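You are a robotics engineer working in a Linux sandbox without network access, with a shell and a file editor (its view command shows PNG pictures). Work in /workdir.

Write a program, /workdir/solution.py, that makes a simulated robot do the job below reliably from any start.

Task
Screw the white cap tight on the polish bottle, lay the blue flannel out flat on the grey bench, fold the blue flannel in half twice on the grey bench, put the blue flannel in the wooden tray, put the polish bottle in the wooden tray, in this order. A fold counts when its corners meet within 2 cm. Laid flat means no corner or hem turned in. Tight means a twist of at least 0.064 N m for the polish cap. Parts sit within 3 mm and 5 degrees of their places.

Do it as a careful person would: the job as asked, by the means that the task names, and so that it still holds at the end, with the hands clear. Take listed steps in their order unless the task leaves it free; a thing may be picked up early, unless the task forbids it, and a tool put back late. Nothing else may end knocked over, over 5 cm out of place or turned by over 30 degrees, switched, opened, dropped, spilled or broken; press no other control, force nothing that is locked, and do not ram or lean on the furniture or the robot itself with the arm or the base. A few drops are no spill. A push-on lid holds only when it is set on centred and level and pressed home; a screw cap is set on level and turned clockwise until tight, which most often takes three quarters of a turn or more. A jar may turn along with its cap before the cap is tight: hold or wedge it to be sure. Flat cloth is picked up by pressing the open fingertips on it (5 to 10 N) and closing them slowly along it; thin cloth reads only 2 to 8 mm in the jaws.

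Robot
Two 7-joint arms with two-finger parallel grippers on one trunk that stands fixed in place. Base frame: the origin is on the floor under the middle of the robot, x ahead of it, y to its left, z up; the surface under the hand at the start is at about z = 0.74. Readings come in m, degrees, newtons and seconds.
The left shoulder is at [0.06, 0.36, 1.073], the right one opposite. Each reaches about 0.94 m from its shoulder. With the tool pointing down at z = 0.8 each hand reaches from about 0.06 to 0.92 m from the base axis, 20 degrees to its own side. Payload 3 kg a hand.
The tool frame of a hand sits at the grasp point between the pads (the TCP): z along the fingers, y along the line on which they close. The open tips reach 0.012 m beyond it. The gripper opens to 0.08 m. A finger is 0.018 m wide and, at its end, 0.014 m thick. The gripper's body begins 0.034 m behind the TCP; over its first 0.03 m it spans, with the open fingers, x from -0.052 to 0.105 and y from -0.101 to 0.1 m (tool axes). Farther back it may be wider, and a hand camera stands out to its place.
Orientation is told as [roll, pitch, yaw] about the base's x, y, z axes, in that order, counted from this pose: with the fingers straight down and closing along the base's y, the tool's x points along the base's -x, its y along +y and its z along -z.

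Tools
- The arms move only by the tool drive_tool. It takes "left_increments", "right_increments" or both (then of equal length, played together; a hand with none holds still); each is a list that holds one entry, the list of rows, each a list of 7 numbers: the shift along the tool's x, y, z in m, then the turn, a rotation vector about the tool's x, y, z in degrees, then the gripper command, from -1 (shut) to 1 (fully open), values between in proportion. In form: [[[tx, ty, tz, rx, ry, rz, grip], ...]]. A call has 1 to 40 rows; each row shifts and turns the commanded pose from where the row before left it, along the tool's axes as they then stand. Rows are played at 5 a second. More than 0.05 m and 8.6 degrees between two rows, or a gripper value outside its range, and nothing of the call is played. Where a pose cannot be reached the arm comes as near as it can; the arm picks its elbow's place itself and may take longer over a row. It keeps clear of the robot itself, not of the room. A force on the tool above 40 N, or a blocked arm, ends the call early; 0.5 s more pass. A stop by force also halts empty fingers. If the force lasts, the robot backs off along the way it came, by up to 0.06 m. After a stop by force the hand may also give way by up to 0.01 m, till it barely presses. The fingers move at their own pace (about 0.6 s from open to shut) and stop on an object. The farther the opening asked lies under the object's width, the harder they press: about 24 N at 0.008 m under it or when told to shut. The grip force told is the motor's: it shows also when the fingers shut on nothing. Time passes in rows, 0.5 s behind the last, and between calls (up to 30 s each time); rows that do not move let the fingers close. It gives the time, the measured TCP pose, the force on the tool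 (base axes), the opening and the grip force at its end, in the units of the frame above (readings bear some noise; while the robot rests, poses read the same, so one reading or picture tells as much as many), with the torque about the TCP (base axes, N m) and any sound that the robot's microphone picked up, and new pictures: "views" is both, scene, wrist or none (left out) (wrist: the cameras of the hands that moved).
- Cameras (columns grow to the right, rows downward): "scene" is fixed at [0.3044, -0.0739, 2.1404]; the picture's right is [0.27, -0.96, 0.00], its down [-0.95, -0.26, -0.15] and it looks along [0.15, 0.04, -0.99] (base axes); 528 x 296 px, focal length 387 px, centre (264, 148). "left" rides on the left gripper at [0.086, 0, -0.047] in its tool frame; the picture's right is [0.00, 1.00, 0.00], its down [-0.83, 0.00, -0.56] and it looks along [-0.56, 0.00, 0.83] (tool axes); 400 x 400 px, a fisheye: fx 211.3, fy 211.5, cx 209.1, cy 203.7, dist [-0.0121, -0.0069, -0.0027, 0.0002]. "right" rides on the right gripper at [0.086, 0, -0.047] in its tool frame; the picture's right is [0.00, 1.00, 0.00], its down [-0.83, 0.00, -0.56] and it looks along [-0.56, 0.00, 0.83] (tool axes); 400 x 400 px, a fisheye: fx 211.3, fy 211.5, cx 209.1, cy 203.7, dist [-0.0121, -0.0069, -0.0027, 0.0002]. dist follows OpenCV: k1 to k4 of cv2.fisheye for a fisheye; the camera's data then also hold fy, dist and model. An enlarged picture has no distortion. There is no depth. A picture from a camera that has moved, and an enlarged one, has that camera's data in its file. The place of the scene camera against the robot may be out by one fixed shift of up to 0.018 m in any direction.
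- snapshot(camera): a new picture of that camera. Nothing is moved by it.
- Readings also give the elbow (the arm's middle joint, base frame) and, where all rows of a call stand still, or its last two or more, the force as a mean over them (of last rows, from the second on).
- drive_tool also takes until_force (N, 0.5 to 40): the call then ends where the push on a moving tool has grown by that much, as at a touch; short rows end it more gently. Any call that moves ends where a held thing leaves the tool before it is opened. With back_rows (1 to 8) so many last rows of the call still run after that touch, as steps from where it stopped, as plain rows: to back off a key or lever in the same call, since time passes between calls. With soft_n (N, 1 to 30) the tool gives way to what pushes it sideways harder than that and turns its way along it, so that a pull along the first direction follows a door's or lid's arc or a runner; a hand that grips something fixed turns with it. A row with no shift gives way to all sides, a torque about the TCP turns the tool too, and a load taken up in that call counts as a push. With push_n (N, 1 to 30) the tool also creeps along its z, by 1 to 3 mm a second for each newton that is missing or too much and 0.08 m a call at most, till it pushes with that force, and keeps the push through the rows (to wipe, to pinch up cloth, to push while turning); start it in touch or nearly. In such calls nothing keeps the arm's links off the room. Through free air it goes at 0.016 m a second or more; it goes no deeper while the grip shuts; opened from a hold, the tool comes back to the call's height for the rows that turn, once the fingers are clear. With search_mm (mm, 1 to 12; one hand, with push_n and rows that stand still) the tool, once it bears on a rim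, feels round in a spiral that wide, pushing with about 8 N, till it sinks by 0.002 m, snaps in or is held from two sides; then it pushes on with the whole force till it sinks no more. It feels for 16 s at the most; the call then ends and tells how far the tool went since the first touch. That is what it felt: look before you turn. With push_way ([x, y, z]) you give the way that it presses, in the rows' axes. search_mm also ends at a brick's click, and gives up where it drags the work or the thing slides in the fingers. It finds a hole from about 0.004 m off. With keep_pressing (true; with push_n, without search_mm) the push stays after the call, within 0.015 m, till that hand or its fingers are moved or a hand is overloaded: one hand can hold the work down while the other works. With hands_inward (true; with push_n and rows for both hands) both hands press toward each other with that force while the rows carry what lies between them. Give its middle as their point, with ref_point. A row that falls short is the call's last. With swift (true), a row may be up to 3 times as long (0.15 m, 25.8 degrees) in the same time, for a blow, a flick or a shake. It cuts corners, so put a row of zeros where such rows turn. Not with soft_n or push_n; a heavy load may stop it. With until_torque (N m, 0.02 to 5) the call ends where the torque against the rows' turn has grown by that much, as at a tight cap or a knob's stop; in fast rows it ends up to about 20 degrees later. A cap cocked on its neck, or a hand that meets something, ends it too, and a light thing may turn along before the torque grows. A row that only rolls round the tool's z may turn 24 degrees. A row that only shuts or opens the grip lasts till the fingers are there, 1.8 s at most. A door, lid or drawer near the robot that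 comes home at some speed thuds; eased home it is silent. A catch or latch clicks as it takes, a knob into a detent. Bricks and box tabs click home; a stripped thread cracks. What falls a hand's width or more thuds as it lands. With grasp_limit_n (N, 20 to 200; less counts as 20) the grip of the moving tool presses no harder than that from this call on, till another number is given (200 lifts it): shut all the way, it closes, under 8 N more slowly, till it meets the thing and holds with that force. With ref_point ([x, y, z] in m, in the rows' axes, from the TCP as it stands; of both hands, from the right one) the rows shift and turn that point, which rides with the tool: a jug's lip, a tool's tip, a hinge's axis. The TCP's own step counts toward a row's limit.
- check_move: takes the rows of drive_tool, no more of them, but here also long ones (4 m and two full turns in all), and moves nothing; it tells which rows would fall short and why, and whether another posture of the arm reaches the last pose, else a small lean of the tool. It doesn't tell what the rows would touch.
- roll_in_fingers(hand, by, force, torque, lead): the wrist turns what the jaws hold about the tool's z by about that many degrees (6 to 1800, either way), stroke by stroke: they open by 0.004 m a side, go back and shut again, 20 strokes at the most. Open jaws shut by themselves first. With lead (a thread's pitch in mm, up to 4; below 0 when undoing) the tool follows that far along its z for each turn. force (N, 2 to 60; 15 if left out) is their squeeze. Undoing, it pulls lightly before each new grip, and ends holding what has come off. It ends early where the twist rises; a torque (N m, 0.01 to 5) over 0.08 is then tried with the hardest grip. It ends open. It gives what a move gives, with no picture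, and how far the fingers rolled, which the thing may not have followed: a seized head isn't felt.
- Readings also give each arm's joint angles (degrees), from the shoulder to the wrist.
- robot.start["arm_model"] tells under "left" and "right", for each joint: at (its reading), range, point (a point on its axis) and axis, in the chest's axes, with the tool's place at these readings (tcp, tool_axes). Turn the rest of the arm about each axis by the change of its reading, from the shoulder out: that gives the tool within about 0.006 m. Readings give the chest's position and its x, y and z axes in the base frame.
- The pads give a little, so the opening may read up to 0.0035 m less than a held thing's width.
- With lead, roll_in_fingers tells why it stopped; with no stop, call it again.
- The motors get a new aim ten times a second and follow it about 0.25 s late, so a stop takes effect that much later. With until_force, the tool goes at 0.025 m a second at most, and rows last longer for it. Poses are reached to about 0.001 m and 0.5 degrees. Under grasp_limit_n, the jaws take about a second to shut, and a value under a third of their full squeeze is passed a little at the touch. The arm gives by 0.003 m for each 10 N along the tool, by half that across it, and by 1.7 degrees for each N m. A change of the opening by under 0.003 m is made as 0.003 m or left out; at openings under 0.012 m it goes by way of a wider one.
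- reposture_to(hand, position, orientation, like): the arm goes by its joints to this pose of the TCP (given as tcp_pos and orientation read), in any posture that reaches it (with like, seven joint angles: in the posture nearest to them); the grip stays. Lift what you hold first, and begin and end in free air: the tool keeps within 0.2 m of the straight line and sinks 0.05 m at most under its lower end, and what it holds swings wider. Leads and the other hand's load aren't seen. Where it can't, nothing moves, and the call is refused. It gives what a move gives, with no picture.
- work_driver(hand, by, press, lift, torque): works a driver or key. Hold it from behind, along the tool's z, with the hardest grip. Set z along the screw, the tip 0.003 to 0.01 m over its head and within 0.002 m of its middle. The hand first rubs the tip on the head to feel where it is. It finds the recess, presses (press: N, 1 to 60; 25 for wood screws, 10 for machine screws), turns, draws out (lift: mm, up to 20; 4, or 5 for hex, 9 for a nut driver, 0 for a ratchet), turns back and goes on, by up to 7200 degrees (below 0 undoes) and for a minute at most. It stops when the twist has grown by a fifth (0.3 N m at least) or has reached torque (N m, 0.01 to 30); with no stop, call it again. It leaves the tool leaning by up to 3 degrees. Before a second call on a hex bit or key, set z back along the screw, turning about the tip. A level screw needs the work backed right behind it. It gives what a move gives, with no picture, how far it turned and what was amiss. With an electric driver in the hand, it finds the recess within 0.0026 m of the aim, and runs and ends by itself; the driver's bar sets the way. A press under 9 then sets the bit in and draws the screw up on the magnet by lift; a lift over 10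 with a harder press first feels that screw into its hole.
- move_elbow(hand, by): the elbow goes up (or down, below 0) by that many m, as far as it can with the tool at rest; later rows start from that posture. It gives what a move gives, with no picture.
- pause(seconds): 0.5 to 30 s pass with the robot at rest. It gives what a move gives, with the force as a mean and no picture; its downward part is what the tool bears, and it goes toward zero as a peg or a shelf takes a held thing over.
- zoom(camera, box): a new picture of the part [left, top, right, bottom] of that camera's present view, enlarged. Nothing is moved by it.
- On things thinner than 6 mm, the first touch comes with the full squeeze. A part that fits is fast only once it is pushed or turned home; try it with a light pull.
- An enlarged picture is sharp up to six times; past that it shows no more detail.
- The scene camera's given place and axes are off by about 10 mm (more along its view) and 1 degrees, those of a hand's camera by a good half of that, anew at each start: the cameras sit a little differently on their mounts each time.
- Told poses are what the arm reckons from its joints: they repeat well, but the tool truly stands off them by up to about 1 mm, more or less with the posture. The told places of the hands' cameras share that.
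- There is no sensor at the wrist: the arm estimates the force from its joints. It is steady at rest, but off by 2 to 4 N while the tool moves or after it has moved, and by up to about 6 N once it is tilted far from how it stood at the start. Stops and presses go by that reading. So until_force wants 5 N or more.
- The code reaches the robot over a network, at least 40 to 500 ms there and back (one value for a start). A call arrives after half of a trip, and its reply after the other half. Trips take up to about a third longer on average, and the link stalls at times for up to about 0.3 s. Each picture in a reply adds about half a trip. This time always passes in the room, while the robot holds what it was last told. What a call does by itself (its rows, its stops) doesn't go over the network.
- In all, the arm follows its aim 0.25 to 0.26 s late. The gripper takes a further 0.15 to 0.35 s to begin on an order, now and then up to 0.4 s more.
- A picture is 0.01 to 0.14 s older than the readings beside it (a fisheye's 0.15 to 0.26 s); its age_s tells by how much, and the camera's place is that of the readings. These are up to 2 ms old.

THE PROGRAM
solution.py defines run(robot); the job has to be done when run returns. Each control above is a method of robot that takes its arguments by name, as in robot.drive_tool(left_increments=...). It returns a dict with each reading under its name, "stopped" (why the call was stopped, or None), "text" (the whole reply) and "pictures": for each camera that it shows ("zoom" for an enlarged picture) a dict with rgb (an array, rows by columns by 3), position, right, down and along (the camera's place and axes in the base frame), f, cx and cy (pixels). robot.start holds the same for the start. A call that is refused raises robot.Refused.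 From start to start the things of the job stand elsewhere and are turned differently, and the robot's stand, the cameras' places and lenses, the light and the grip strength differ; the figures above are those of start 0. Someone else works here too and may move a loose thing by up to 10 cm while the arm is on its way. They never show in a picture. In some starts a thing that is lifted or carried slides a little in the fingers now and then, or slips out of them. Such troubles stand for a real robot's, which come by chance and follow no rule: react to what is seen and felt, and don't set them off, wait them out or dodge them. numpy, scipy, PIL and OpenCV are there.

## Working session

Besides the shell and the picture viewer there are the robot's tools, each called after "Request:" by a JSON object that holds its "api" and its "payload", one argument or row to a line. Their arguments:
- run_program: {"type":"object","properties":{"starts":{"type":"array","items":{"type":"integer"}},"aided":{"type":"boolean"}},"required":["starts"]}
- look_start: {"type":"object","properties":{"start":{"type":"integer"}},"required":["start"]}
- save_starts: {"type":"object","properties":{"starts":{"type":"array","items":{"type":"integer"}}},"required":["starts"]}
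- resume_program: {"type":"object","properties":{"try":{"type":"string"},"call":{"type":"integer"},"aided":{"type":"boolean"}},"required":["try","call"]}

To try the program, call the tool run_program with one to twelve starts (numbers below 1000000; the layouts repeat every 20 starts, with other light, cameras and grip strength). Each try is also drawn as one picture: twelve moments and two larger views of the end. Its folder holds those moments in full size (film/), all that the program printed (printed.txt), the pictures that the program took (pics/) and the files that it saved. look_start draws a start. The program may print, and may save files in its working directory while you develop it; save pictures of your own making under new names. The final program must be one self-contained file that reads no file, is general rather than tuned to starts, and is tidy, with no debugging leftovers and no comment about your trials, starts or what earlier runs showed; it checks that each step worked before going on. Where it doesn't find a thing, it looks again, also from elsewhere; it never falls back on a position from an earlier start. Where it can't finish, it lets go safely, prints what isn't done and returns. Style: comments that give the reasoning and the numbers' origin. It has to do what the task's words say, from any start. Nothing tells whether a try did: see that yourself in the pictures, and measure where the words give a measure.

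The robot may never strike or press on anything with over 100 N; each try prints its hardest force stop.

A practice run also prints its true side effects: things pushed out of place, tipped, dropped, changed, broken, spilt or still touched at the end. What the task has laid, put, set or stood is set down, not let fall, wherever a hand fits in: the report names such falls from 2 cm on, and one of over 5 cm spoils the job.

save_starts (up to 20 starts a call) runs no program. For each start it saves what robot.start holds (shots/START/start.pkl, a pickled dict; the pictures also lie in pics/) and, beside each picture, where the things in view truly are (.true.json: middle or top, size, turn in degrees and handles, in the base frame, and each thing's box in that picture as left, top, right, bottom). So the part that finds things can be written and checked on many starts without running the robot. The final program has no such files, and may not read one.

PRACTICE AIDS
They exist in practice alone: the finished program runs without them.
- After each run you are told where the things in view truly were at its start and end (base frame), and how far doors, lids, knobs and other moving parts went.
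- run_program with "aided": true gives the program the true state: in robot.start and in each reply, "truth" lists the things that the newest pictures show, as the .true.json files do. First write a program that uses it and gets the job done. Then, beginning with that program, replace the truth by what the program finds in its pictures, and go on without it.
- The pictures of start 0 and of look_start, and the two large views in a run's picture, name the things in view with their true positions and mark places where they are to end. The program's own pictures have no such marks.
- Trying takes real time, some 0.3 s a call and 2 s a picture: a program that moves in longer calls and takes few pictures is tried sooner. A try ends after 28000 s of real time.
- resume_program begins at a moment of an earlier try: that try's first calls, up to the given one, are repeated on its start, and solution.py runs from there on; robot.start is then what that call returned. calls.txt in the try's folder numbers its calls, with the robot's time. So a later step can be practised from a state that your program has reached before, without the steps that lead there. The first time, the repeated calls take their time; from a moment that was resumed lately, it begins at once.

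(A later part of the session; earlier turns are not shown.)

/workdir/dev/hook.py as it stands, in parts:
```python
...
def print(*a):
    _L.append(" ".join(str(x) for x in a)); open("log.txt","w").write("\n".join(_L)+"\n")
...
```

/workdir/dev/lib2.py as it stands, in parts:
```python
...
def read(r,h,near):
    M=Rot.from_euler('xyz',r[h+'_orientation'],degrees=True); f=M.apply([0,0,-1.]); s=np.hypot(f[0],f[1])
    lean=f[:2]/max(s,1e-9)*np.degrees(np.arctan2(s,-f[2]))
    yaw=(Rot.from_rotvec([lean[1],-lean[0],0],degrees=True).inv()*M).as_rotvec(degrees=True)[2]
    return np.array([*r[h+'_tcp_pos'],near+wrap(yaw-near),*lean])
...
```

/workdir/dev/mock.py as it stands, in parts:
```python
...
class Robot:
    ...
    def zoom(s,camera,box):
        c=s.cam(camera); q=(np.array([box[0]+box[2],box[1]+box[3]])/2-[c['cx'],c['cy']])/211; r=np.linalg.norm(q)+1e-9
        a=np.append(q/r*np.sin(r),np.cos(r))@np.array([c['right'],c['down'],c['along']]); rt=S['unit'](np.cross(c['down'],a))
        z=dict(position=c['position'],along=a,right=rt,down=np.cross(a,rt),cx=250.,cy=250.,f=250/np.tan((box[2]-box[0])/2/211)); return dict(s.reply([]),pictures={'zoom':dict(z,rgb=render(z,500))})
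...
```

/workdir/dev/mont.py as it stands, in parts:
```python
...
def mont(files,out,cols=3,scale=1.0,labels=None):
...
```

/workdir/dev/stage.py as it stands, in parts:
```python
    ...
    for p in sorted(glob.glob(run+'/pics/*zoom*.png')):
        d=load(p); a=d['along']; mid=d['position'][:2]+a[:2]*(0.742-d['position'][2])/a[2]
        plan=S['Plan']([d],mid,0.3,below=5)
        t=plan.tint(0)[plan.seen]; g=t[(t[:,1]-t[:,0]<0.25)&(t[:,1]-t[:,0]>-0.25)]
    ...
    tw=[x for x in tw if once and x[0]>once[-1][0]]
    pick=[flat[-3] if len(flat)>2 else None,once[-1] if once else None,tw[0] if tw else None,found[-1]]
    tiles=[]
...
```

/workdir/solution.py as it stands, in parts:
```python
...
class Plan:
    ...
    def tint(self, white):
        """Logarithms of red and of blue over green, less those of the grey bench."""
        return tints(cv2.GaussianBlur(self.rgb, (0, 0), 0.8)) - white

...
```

View /workdir/dev/m.png

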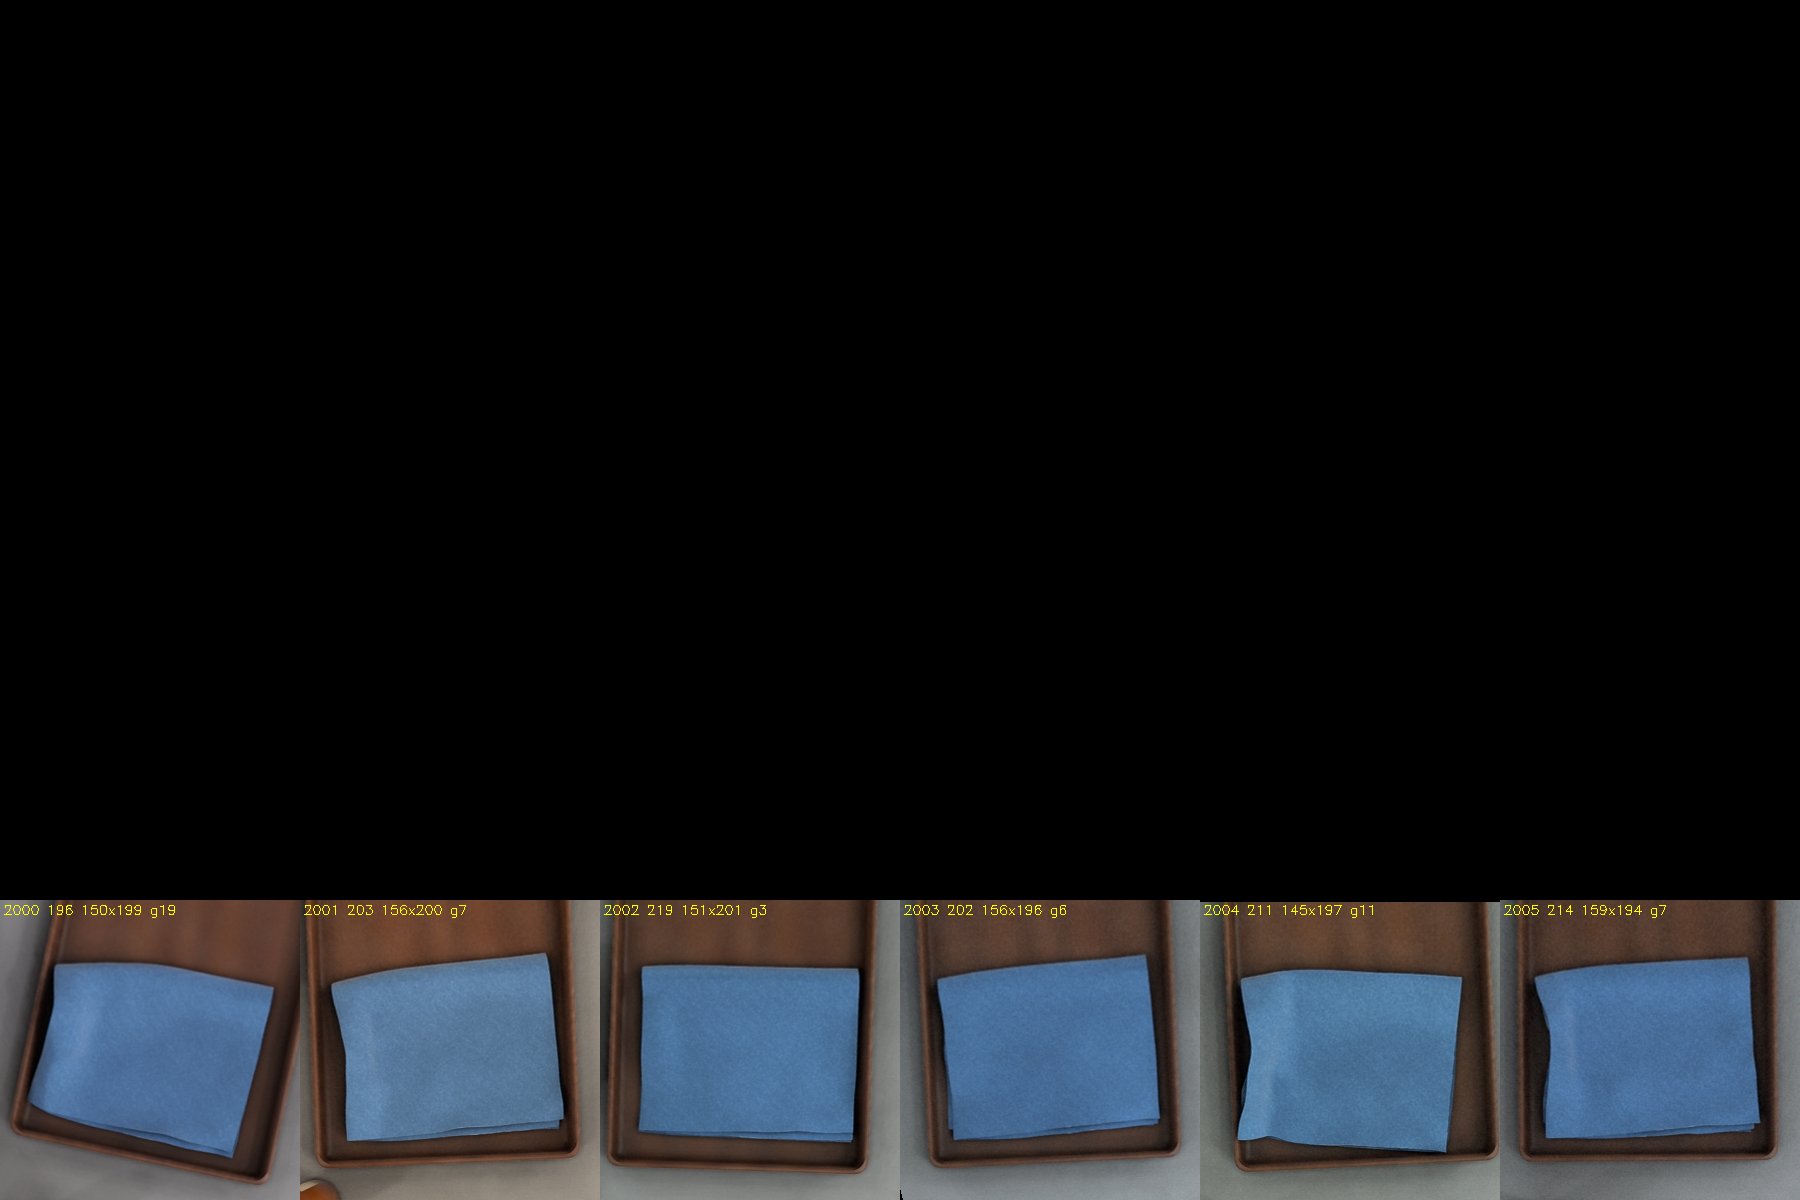

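View /workdir/dev/m2.png

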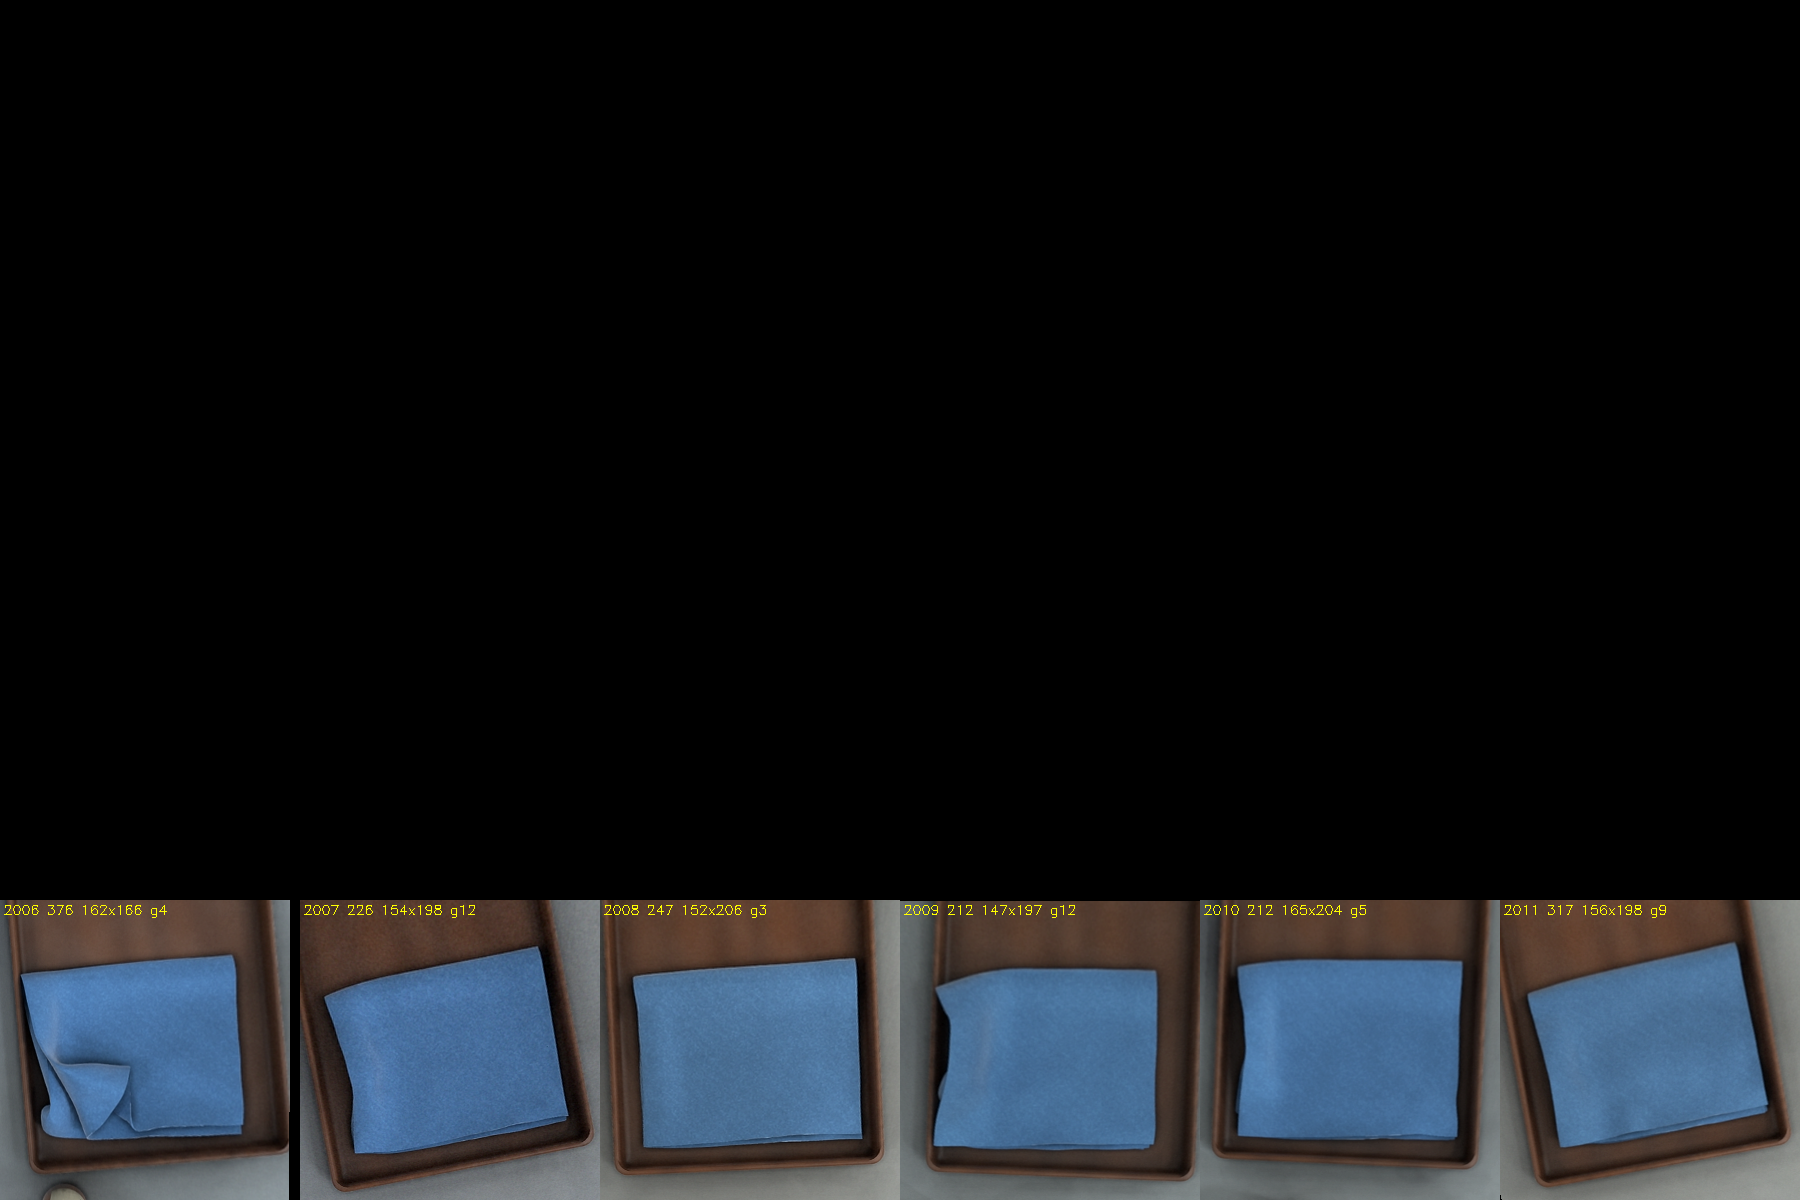

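```bash
cd /workdir && ls runs/102_start2006/pics/*.png | xargs -n1 basename | tr '\n' ' '; echo; ls runs/102_start2000/pics/*.png | xargs -n1 basename | tr '\n' ' '; echo; tail -75 runs/102_start2006/calls.txt | tr '\n' ';'; cat dev/mont.py | head -30
```

```text
000_left.png 000_right.png 000_scene.png 001_left.png 001_right.png 002_left.png 002_right.png 003_left.png 003_right.png 005_left.png 005_right.png 006_left.png 006_right.png 007_left.png 007_right.png 010_right.png 012_right.png 016_right.png 024_right.png 069_right.png 076_left.png 089_right.png 090_right.png 092_zoom.png 095_right.png 107_left.png 128_right.png 129_zoom.png 133_right.png 142_right.png 154_left.png 163_right.png 164_right.png 166_zoom.png 172_right.png 174_zoom.png 177_right.png 188_left.png 196_left.png 205_left.png 219_right.png 221_right.png 222_zoom.png 225_right.png 234_right.png 244_left.png 264_right.png 265_zoom.png 268_right.png 279_left.png 299_right.png 300_zoom.png 301_right.png 303_right.png 304_zoom.png 305_right.png 306_zoom.png 314_left.png 314_right.png 316_left.png 316_right.png 320_right.png 321_zoom.png 322_zoom.png 323_right.png 327_right.png 328_right.png 329_right.png 334_right.png 340_right.png 341_zoom.png 342_right.png 349_right.png 350_zoom.png 351_right.png 361_right.png 362_right.png 363_zoom.png 364_right.png 372_right.png 375_left.png 376_zoom.png 378_right.png 379_right.png 387_right.png 
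000_left.png 000_right.png 000_scene.png 001_left.png 001_right.png 002_left.png 002_right.png 003_left.png 003_right.png 005_left.png 005_right.png 006_left.png 006_right.png 007_left.png 007_right.png 010_right.png 014_left.png 018_left.png 026_left.png 066_left.png 071_left.png 083_right.png 084_right.png 086_zoom.png 089_right.png 101_left.png 122_right.png 124_zoom.png 131_right.png 132_zoom.png 133_right.png 134_right.png 135_right.png 136_right.png 137_zoom.png 138_right.png 140_zoom.png 147_left.png 147_right.png 149_left.png 149_right.png 153_right.png 154_zoom.png 155_zoom.png 156_right.png 161_right.png 162_right.png 163_right.png 168_right.png 175_right.png 176_zoom.png 177_right.png 184_right.png 185_zoom.png 186_right.png 194_right.png 195_right.png 196_zoom.png 197_right.png 200_left.png 202_left.png 211_right.png 213_right.png 216_left.png 217_left.png 226_left.png 
265 555.7 s drive_tool;266 558.1 s drive_tool;267 560.3 s drive_tool;268 569.5 s drive_tool;269 570.9 s drive_tool;270 579.7 s drive_tool;271 582.5 s drive_tool;272 584.9 s drive_tool;273 589.9 s drive_tool;274 592.7 s drive_tool;275 592.9 s zoom;276 593.1 s zoom;277 598.2 s drive_tool;278 599.4 s drive_tool;279 601.5 s drive_tool;280 606.5 s drive_tool;281 610.1 s drive_tool;282 612.6 s drive_tool;283 614.8 s drive_tool;284 616.9 s drive_tool;285 620.2 s drive_tool;286 623.0 s drive_tool;287 625.5 s drive_tool;288 626.9 s drive_tool;289 629.8 s drive_tool;290 632.1 s drive_tool;291 634.3 s drive_tool;292 635.7 s drive_tool;293 638.3 s drive_tool;294 638.5 s zoom;295 641.3 s drive_tool;296 645.2 s drive_tool;297 647.2 s drive_tool;298 649.6 s drive_tool;299 657.0 s drive_tool;300 659.0 s drive_tool;301 662.3 s drive_tool;302 662.5 s zoom;303 669.2 s drive_tool;304 670.2 s drive_tool;305 673.0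 s drive_tool;306 677.0 s drive_tool;307 677.8 s drive_tool;308 678.8 s drive_tool;309 681.2 s drive_tool;310 685.0 s drive_tool;311 686.3 s drive_tool;312 689.5 s drive_tool;313 692.2 s drive_tool;314 692.4 s zoom;315 695.9 s drive_tool;316 696.9 s drive_tool;317 699.6 s drive_tool;318 703.2 s drive_tool;319 705.2 s drive_tool;320 706.0 s drive_tool;321 713.8 s drive_tool;322 717.2 s drive_tool;323 719.8 s drive_tool;324 723.6 s drive_tool;325 728.4 s drive_tool;326 728.6 s zoom;327 732.7 s drive_tool;328 737.1 s drive_tool;329 740.0 s drive_tool;330 741.5 s drive_tool;331 744.4 s drive_tool;332 746.1 s drive_tool;333 753.5 s drive_tool;334 755.9 s drive_tool;335 756.9 s drive_tool;336 758.1 s drive_tool;337 760.3 s drive_tool;338 762.0 s drive_tool;339 763.4 s drive_tool;import sys, cv2, numpy as np, os
def mont(files,out,cols=3,scale=1.0,labels=None):
    ims=[cv2.imread(f) if isinstance(f,str) else f for f in files]
    ims=[cv2.resize(i,None,fx=scale,fy=scale,interpolation=cv2.INTER_AREA if scale<1 else cv2.INTER_CUBIC) for i in ims]
    H=max(i.shape[0] for i in ims);W=max(i.shape[1] for i in ims)
    rows=(len(ims)+cols-1)//cols
    o=np.zeros((rows*H,cols*W,3),np.uint8)
    for k,i in enumerate(ims):
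        r,c=divmod(k,cols); o[r*H:r*H+i.shape[0],c*W:c*W+i.shape[1]]=i
        l=labels[k] if labels else (os.path.basename(files[k])[:-4] if isinstance(files[k],str) else str(k))
        cv2.putText(o,l,(c*W+3,r*H+14),0,0.45,(0,255,255),1)
    cv2.imwrite(out,o)
if __name__=='__main__':
    mont(sys.argv[3:],'/workdir/dev/m.png',int(sys.argv[1]),float(sys.argv[2]))
```

```bash
cd /workdir/runs/102_start2006/pics && python3 /workdir/dev/mont.py 4 0.8 300_zoom.png 321_zoom.png 341_zoom.png 350_zoom.png 351_right.png 361_right.png 362_right.png 363_zoom.png 364_right.png 372_right.png 375_left.png 376_zoom.png; python3 -c "
import cv2;print(cv2.imread('/workdir/dev/m.png').shape)"
```

```text
(960, 1280, 3)
```

View /workdir/dev/m.png

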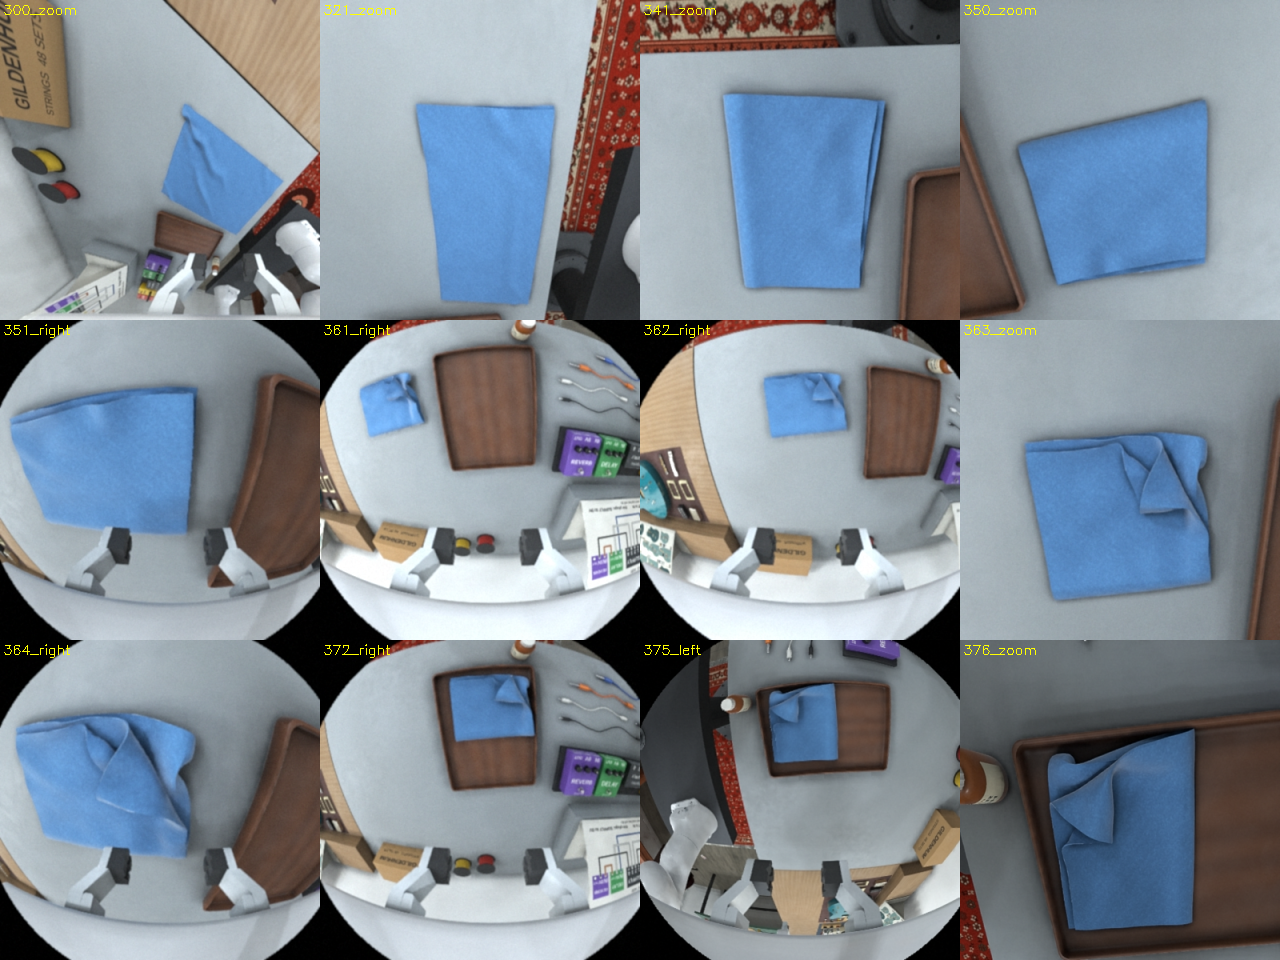

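```bash
cd /workdir && sed -i "s|d=load(p); a=d\['along'\];|d=load(p); hh,ww=d['rgb'].shape[:2]; a=d['along']+d['right']*(ww/2-d['cx'])/d['f']+d['down']*(hh/2-d['cy'])/d['f'];|" dev/stage.py && sed -i "s|plan=S\['Plan'\](\[d\],mid,0.3,below=5)|plan=S['Plan']([d],mid,0.5,grain=0.002,below=5)|" dev/stage.py && sed -i "s|pick=\[flat\[-3\] if len(flat)>2 else None|pick=[flat[-1] if flat else None|; s|tw\[0\] if tw else None,found\[-1\]\]|tw[0] if tw else None,found[-2]]|" dev/stage.py; python3 dev/stage.py dev/m.png 'runs/102_start200[0-5]' & python3 dev/stage.py dev/m2.png 'runs/102_start200[6-9]' 'runs/102_start201*'; wait
```

```text
(no output)
```

View /workdir/dev/m.png

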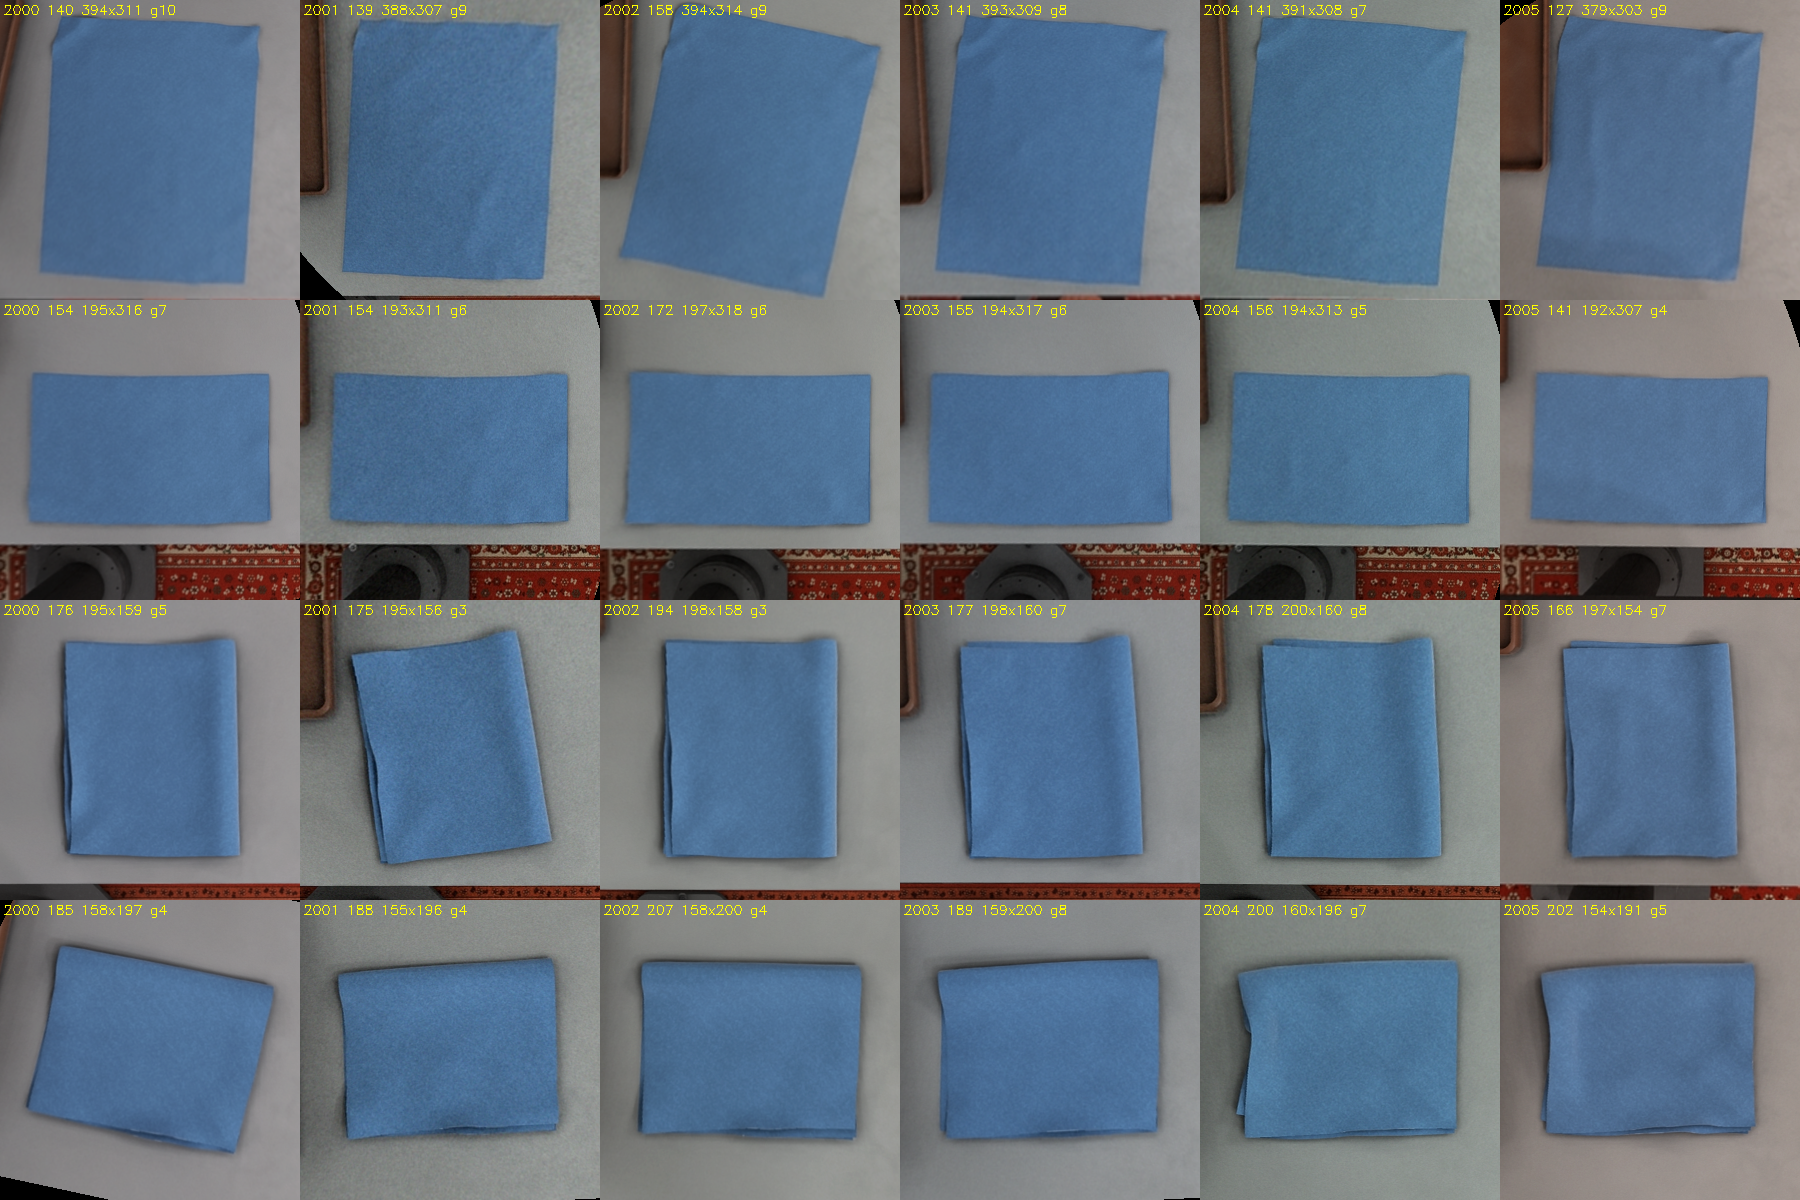

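View /workdir/dev/m2.png

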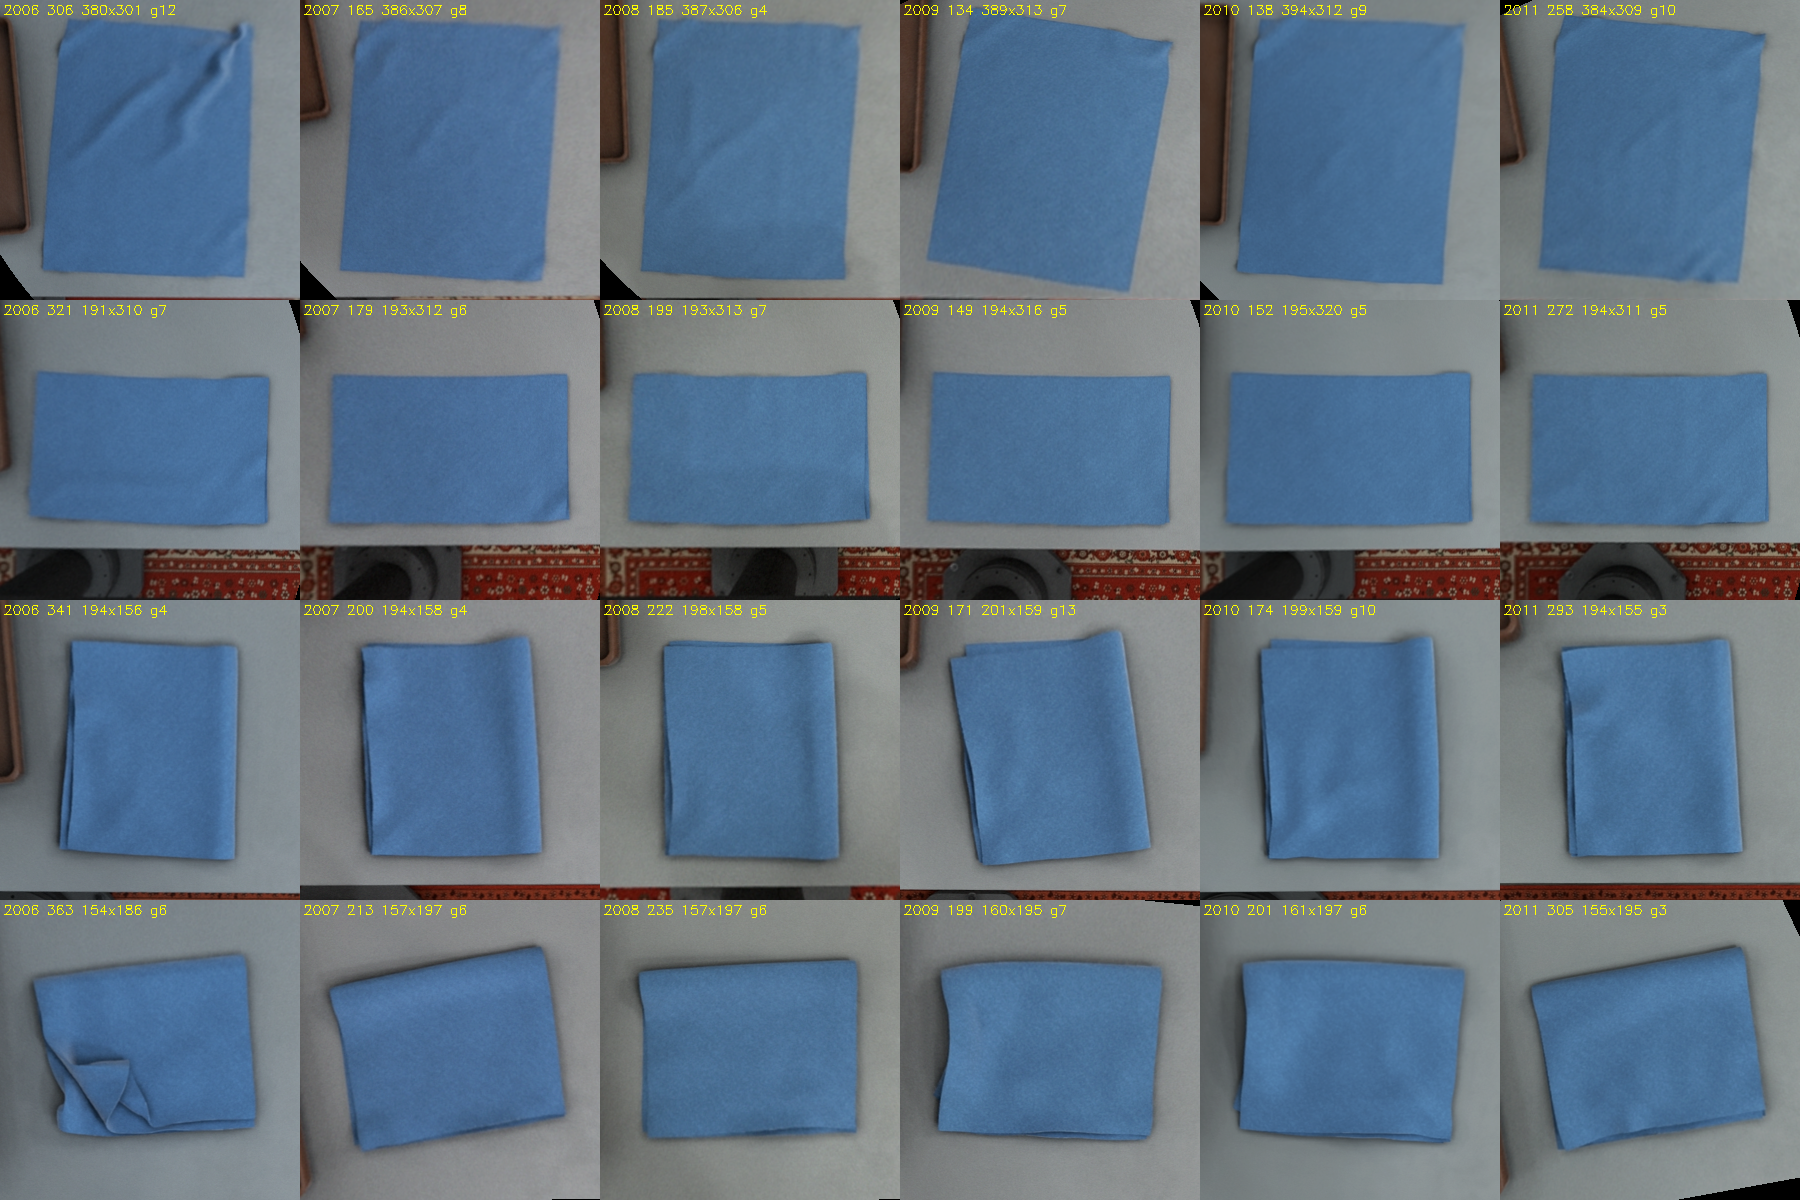

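```bash
cd /workdir && nproc && cat > dev/flap.py <<'E'
import sys,glob,json,pickle,numpy as np,cv2
from multiprocessing import Pool
S={}; exec(compile(open('/workdir/solution.py').read(),'solution.py','exec'),S)
def load(p):
    d=json.load(open(p[:-4]+'.json')); d={k:(np.array(v) if isinstance(v,list) and k!='dist' else v) for k,v in d.items()}
    d['rgb']=cv2.imread(p)[...,::-1].copy(); return d
def one(p):
  try:
    cv2.setNumThreads(1)
    d=load(p); hh,ww=d['rgb'].shape[:2]; a=d['along']+d['right']*(ww/2-d['cx'])/d['f']+d['down']*(hh/2-d['cy'])/d['f']; mid=d['position'][:2]+a[:2]*(0.742-d['position'][2])/a[2]
    if d['f']<400: return None
    plan=S['Plan']([d],mid,0.3,grain=0.003,below=5)
    t=plan.tint(0)[plan.seen]; g=t[(t[:,1]-t[:,0]<0.25)&(t[:,1]-t[:,0]>-0.25)]
    if len(g)<50: return None
    w=np.median(g,0); o=S['flannel_outline'](plan,w)
    if o is None: return None
    s=S['Sheet'](o)
    if not(abs(max(s.length,s.width)-.196)<.035 and abs(min(s.length,s.width)-.157)<.025): return None
    plan=S['Plan']([d],s.middle,0.15,below=5); o=S['flannel_outline'](plan,w)
    return p,plan.rgb.clip(0,255).astype('u1'),plan.origin,o
  except Exception as e: return None
if __name__=='__main__':
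    ps=sorted(p for r in list(range(76,103)) for p in glob.glob(f'runs/{r:03d}_*/pics/*zoom.png'))
    print(len(ps))
    with Pool(4) as P: R=[r for r in P.map(one,ps,16) if r]
    print(len(R)); pickle.dump(R,open('dev/flap.pkl','wb'))
E
time python3 dev/flap.py
```

```text
2
1058
179
real	0m8.967s
user	0m12.913s
sys	0m1.788s
```

```bash
cd /workdir && cat > dev/flap2.py <<'E'
import pickle,numpy as np,cv2,sys
sys.path.insert(0,'dev'); from mont import mont
R=pickle.load(open('dev/flap.pkl','rb'))
disc=lambda s:cv2.getStructuringElement(cv2.MORPH_ELLIPSE,(s,s))
out=[]
for p,rgb,org,o in R:
    level=cv2.GaussianBlur(np.log(rgb.sum(2).astype('f4')+24),(0,0),0.8)
    dark=cv2.morphologyEx(level,cv2.MORPH_BLACKHAT,disc(9))
    inside=np.zeros(level.shape,'u1'); cv2.fillPoly(inside,[np.round((o-org)/0.001).astype('i4')],1)
    inside=cv2.erode(inside,disc(51))
    m=(dark>0.13)&(inside>0)
    im=rgb.copy(); im[m]=(255,0,0)
    out.append((int(m.sum()),float(dark[inside>0].max()),p,im.transpose(1,0,2)[::-1,::-1,::-1]))
out.sort(key=lambda x:-x[1])
print([(a,round(b,2)) for a,b,_,_ in out[:70]])
mont([np.ascontiguousarray(x[3]) for x in out[:35]],'dev/m.png',7,0.8,[f"{x[2].split('/')[1].replace('start','')} {x[2][-12:-9]} {x[0]} {x[1]:.2f}" for x in out[:35]])
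E
python3 dev/flap2.py
```

```text
[(1502, 1.57), (1369, 1.57), (1016, 1.52), (1061, 1.52), (992, 1.46), (1776, 1.33), (1280, 1.17), (1290, 1.11), (588, 1.07), (1135, 1.06), (1189, 1.04), (1234, 1.04), (1276, 1.02), (1102, 0.92), (852, 0.91), (688, 0.88), (890, 0.79), (1158, 0.79), (1177, 0.76), (915, 0.75), (406, 0.74), (683, 0.72), (1109, 0.71), (870, 0.69), (917, 0.68), (646, 0.68), (981, 0.68), (1063, 0.62), (1396, 0.59), (435, 0.59), (769, 0.59), (837, 0.55), (658, 0.55), (88, 0.54), (648, 0.42), (6, 0.4), (883, 0.37), (621, 0.36), (918, 0.35), (204, 0.28), (34, 0.23), (126, 0.22), (90, 0.21), (57, 0.21), (19, 0.17), (0, 0.1), (0, 0.09), (0, 0.09), (0, 0.09), (0, 0.09), (0, 0.09), (0, 0.09), (0, 0.09), (0, 0.09), (0, 0.09), (0, 0.08), (0, 0.08), (0, 0.08), (0, 0.08), (0, 0.08), (0, 0.08), (0, 0.08), (0, 0.08), (0, 0.08), (0, 0.08), (0, 0.08), (0, 0.08), (0, 0.08), (0, 0.08), (0, 0.08)]
```

View /workdir/dev/m.png

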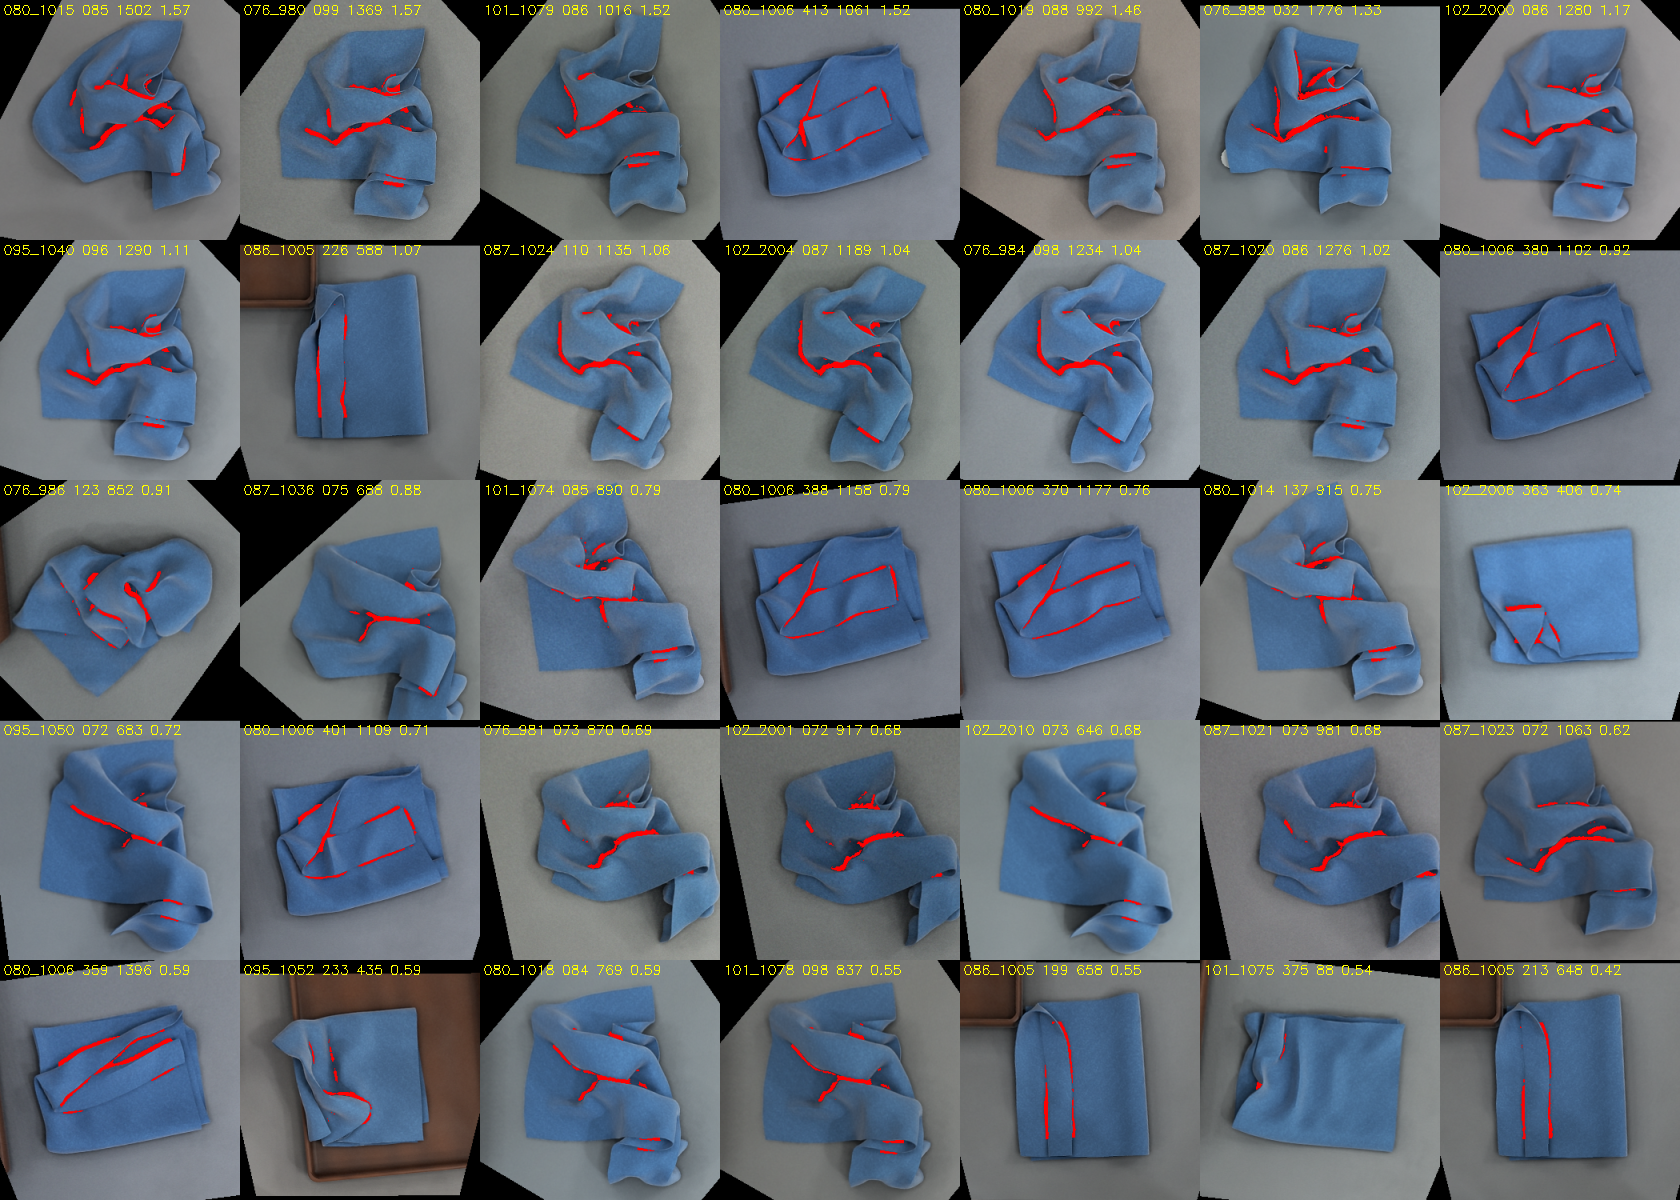

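```bash
cd /workdir && cat dev/mk.sh; cat dev/exp095.py; grep -n "DEV" src/d_cloth.py | cut -c1-200 | tail -14; grep -n "def twill" -B3 -A10 src/b_vision.py
```

```text
cd /workdir; cat src/*.py dev/hook.py dev/box.py dev/exp.py > solution.py; python3 -c "import ast;ast.parse(open('solution.py').read())"
python3 dev/names.py solution.py
V.update(limit=38*60)
_run=run
def run(robot):
    try: _run(Spy(robot))
    except SystemExit: print('FAILED time limit')
403:        cloth('swept')  # DEV
435:            print('# nearer', nearer, _r(shifts)); cloth('nearer')  # DEV
496:        print('# twill', usual, mirrored)  # DEV
517:            cloth('carry')  # DEV
526:        cloth('opened')  # DEV
532:        cloth('wiped')  # DEV
550:        cloth('bent')  # DEV
569:            cloth(step.__name__)  # DEV
570:            print('# sheet', _r([sheet.length, sheet.width, sheet.dent]), _r(sheet.gaps), _r(sheet.corners))  # DEV
623:        cloth('scoop')  # DEV
645:        cloth('down')  # DEV
666:                    cloth('slid')  # DEV
673:            cloth('tray')  # DEV
674:            print('# outside', site.tray.outside(sheet.outline).max(), _r([sheet.length, sheet.width, sheet.dent]), _r(sheet.gaps))  # DEV
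248-    return point + way * np.median(met[met < met.min() + 0.015])
249-
250-
251:def twill(plan, way):
252-    """How plainly ribs show that cross `way` and stand 0.01 m apart, as those of the weave do."""
253-    level = np.log(plan.rgb.sum(2).clip(0) + 8)
254-    away = plan.xy - plan.xy.mean((0, 1))
255-    weight = np.exp(-(away ** 2).sum(2) / 0.04 ** 2) * plan.seen
256-    ribs = (level - cv2.GaussianBlur(level, (0, 0), 6)) * np.exp(2j * np.pi * away @ way / 0.01)
257-    return abs(np.sum(ribs * weight)) / (weight.sum() + 1)
258-
259-
260-# ---------------------------------------------------------------- the hard things in pictures
261-
```

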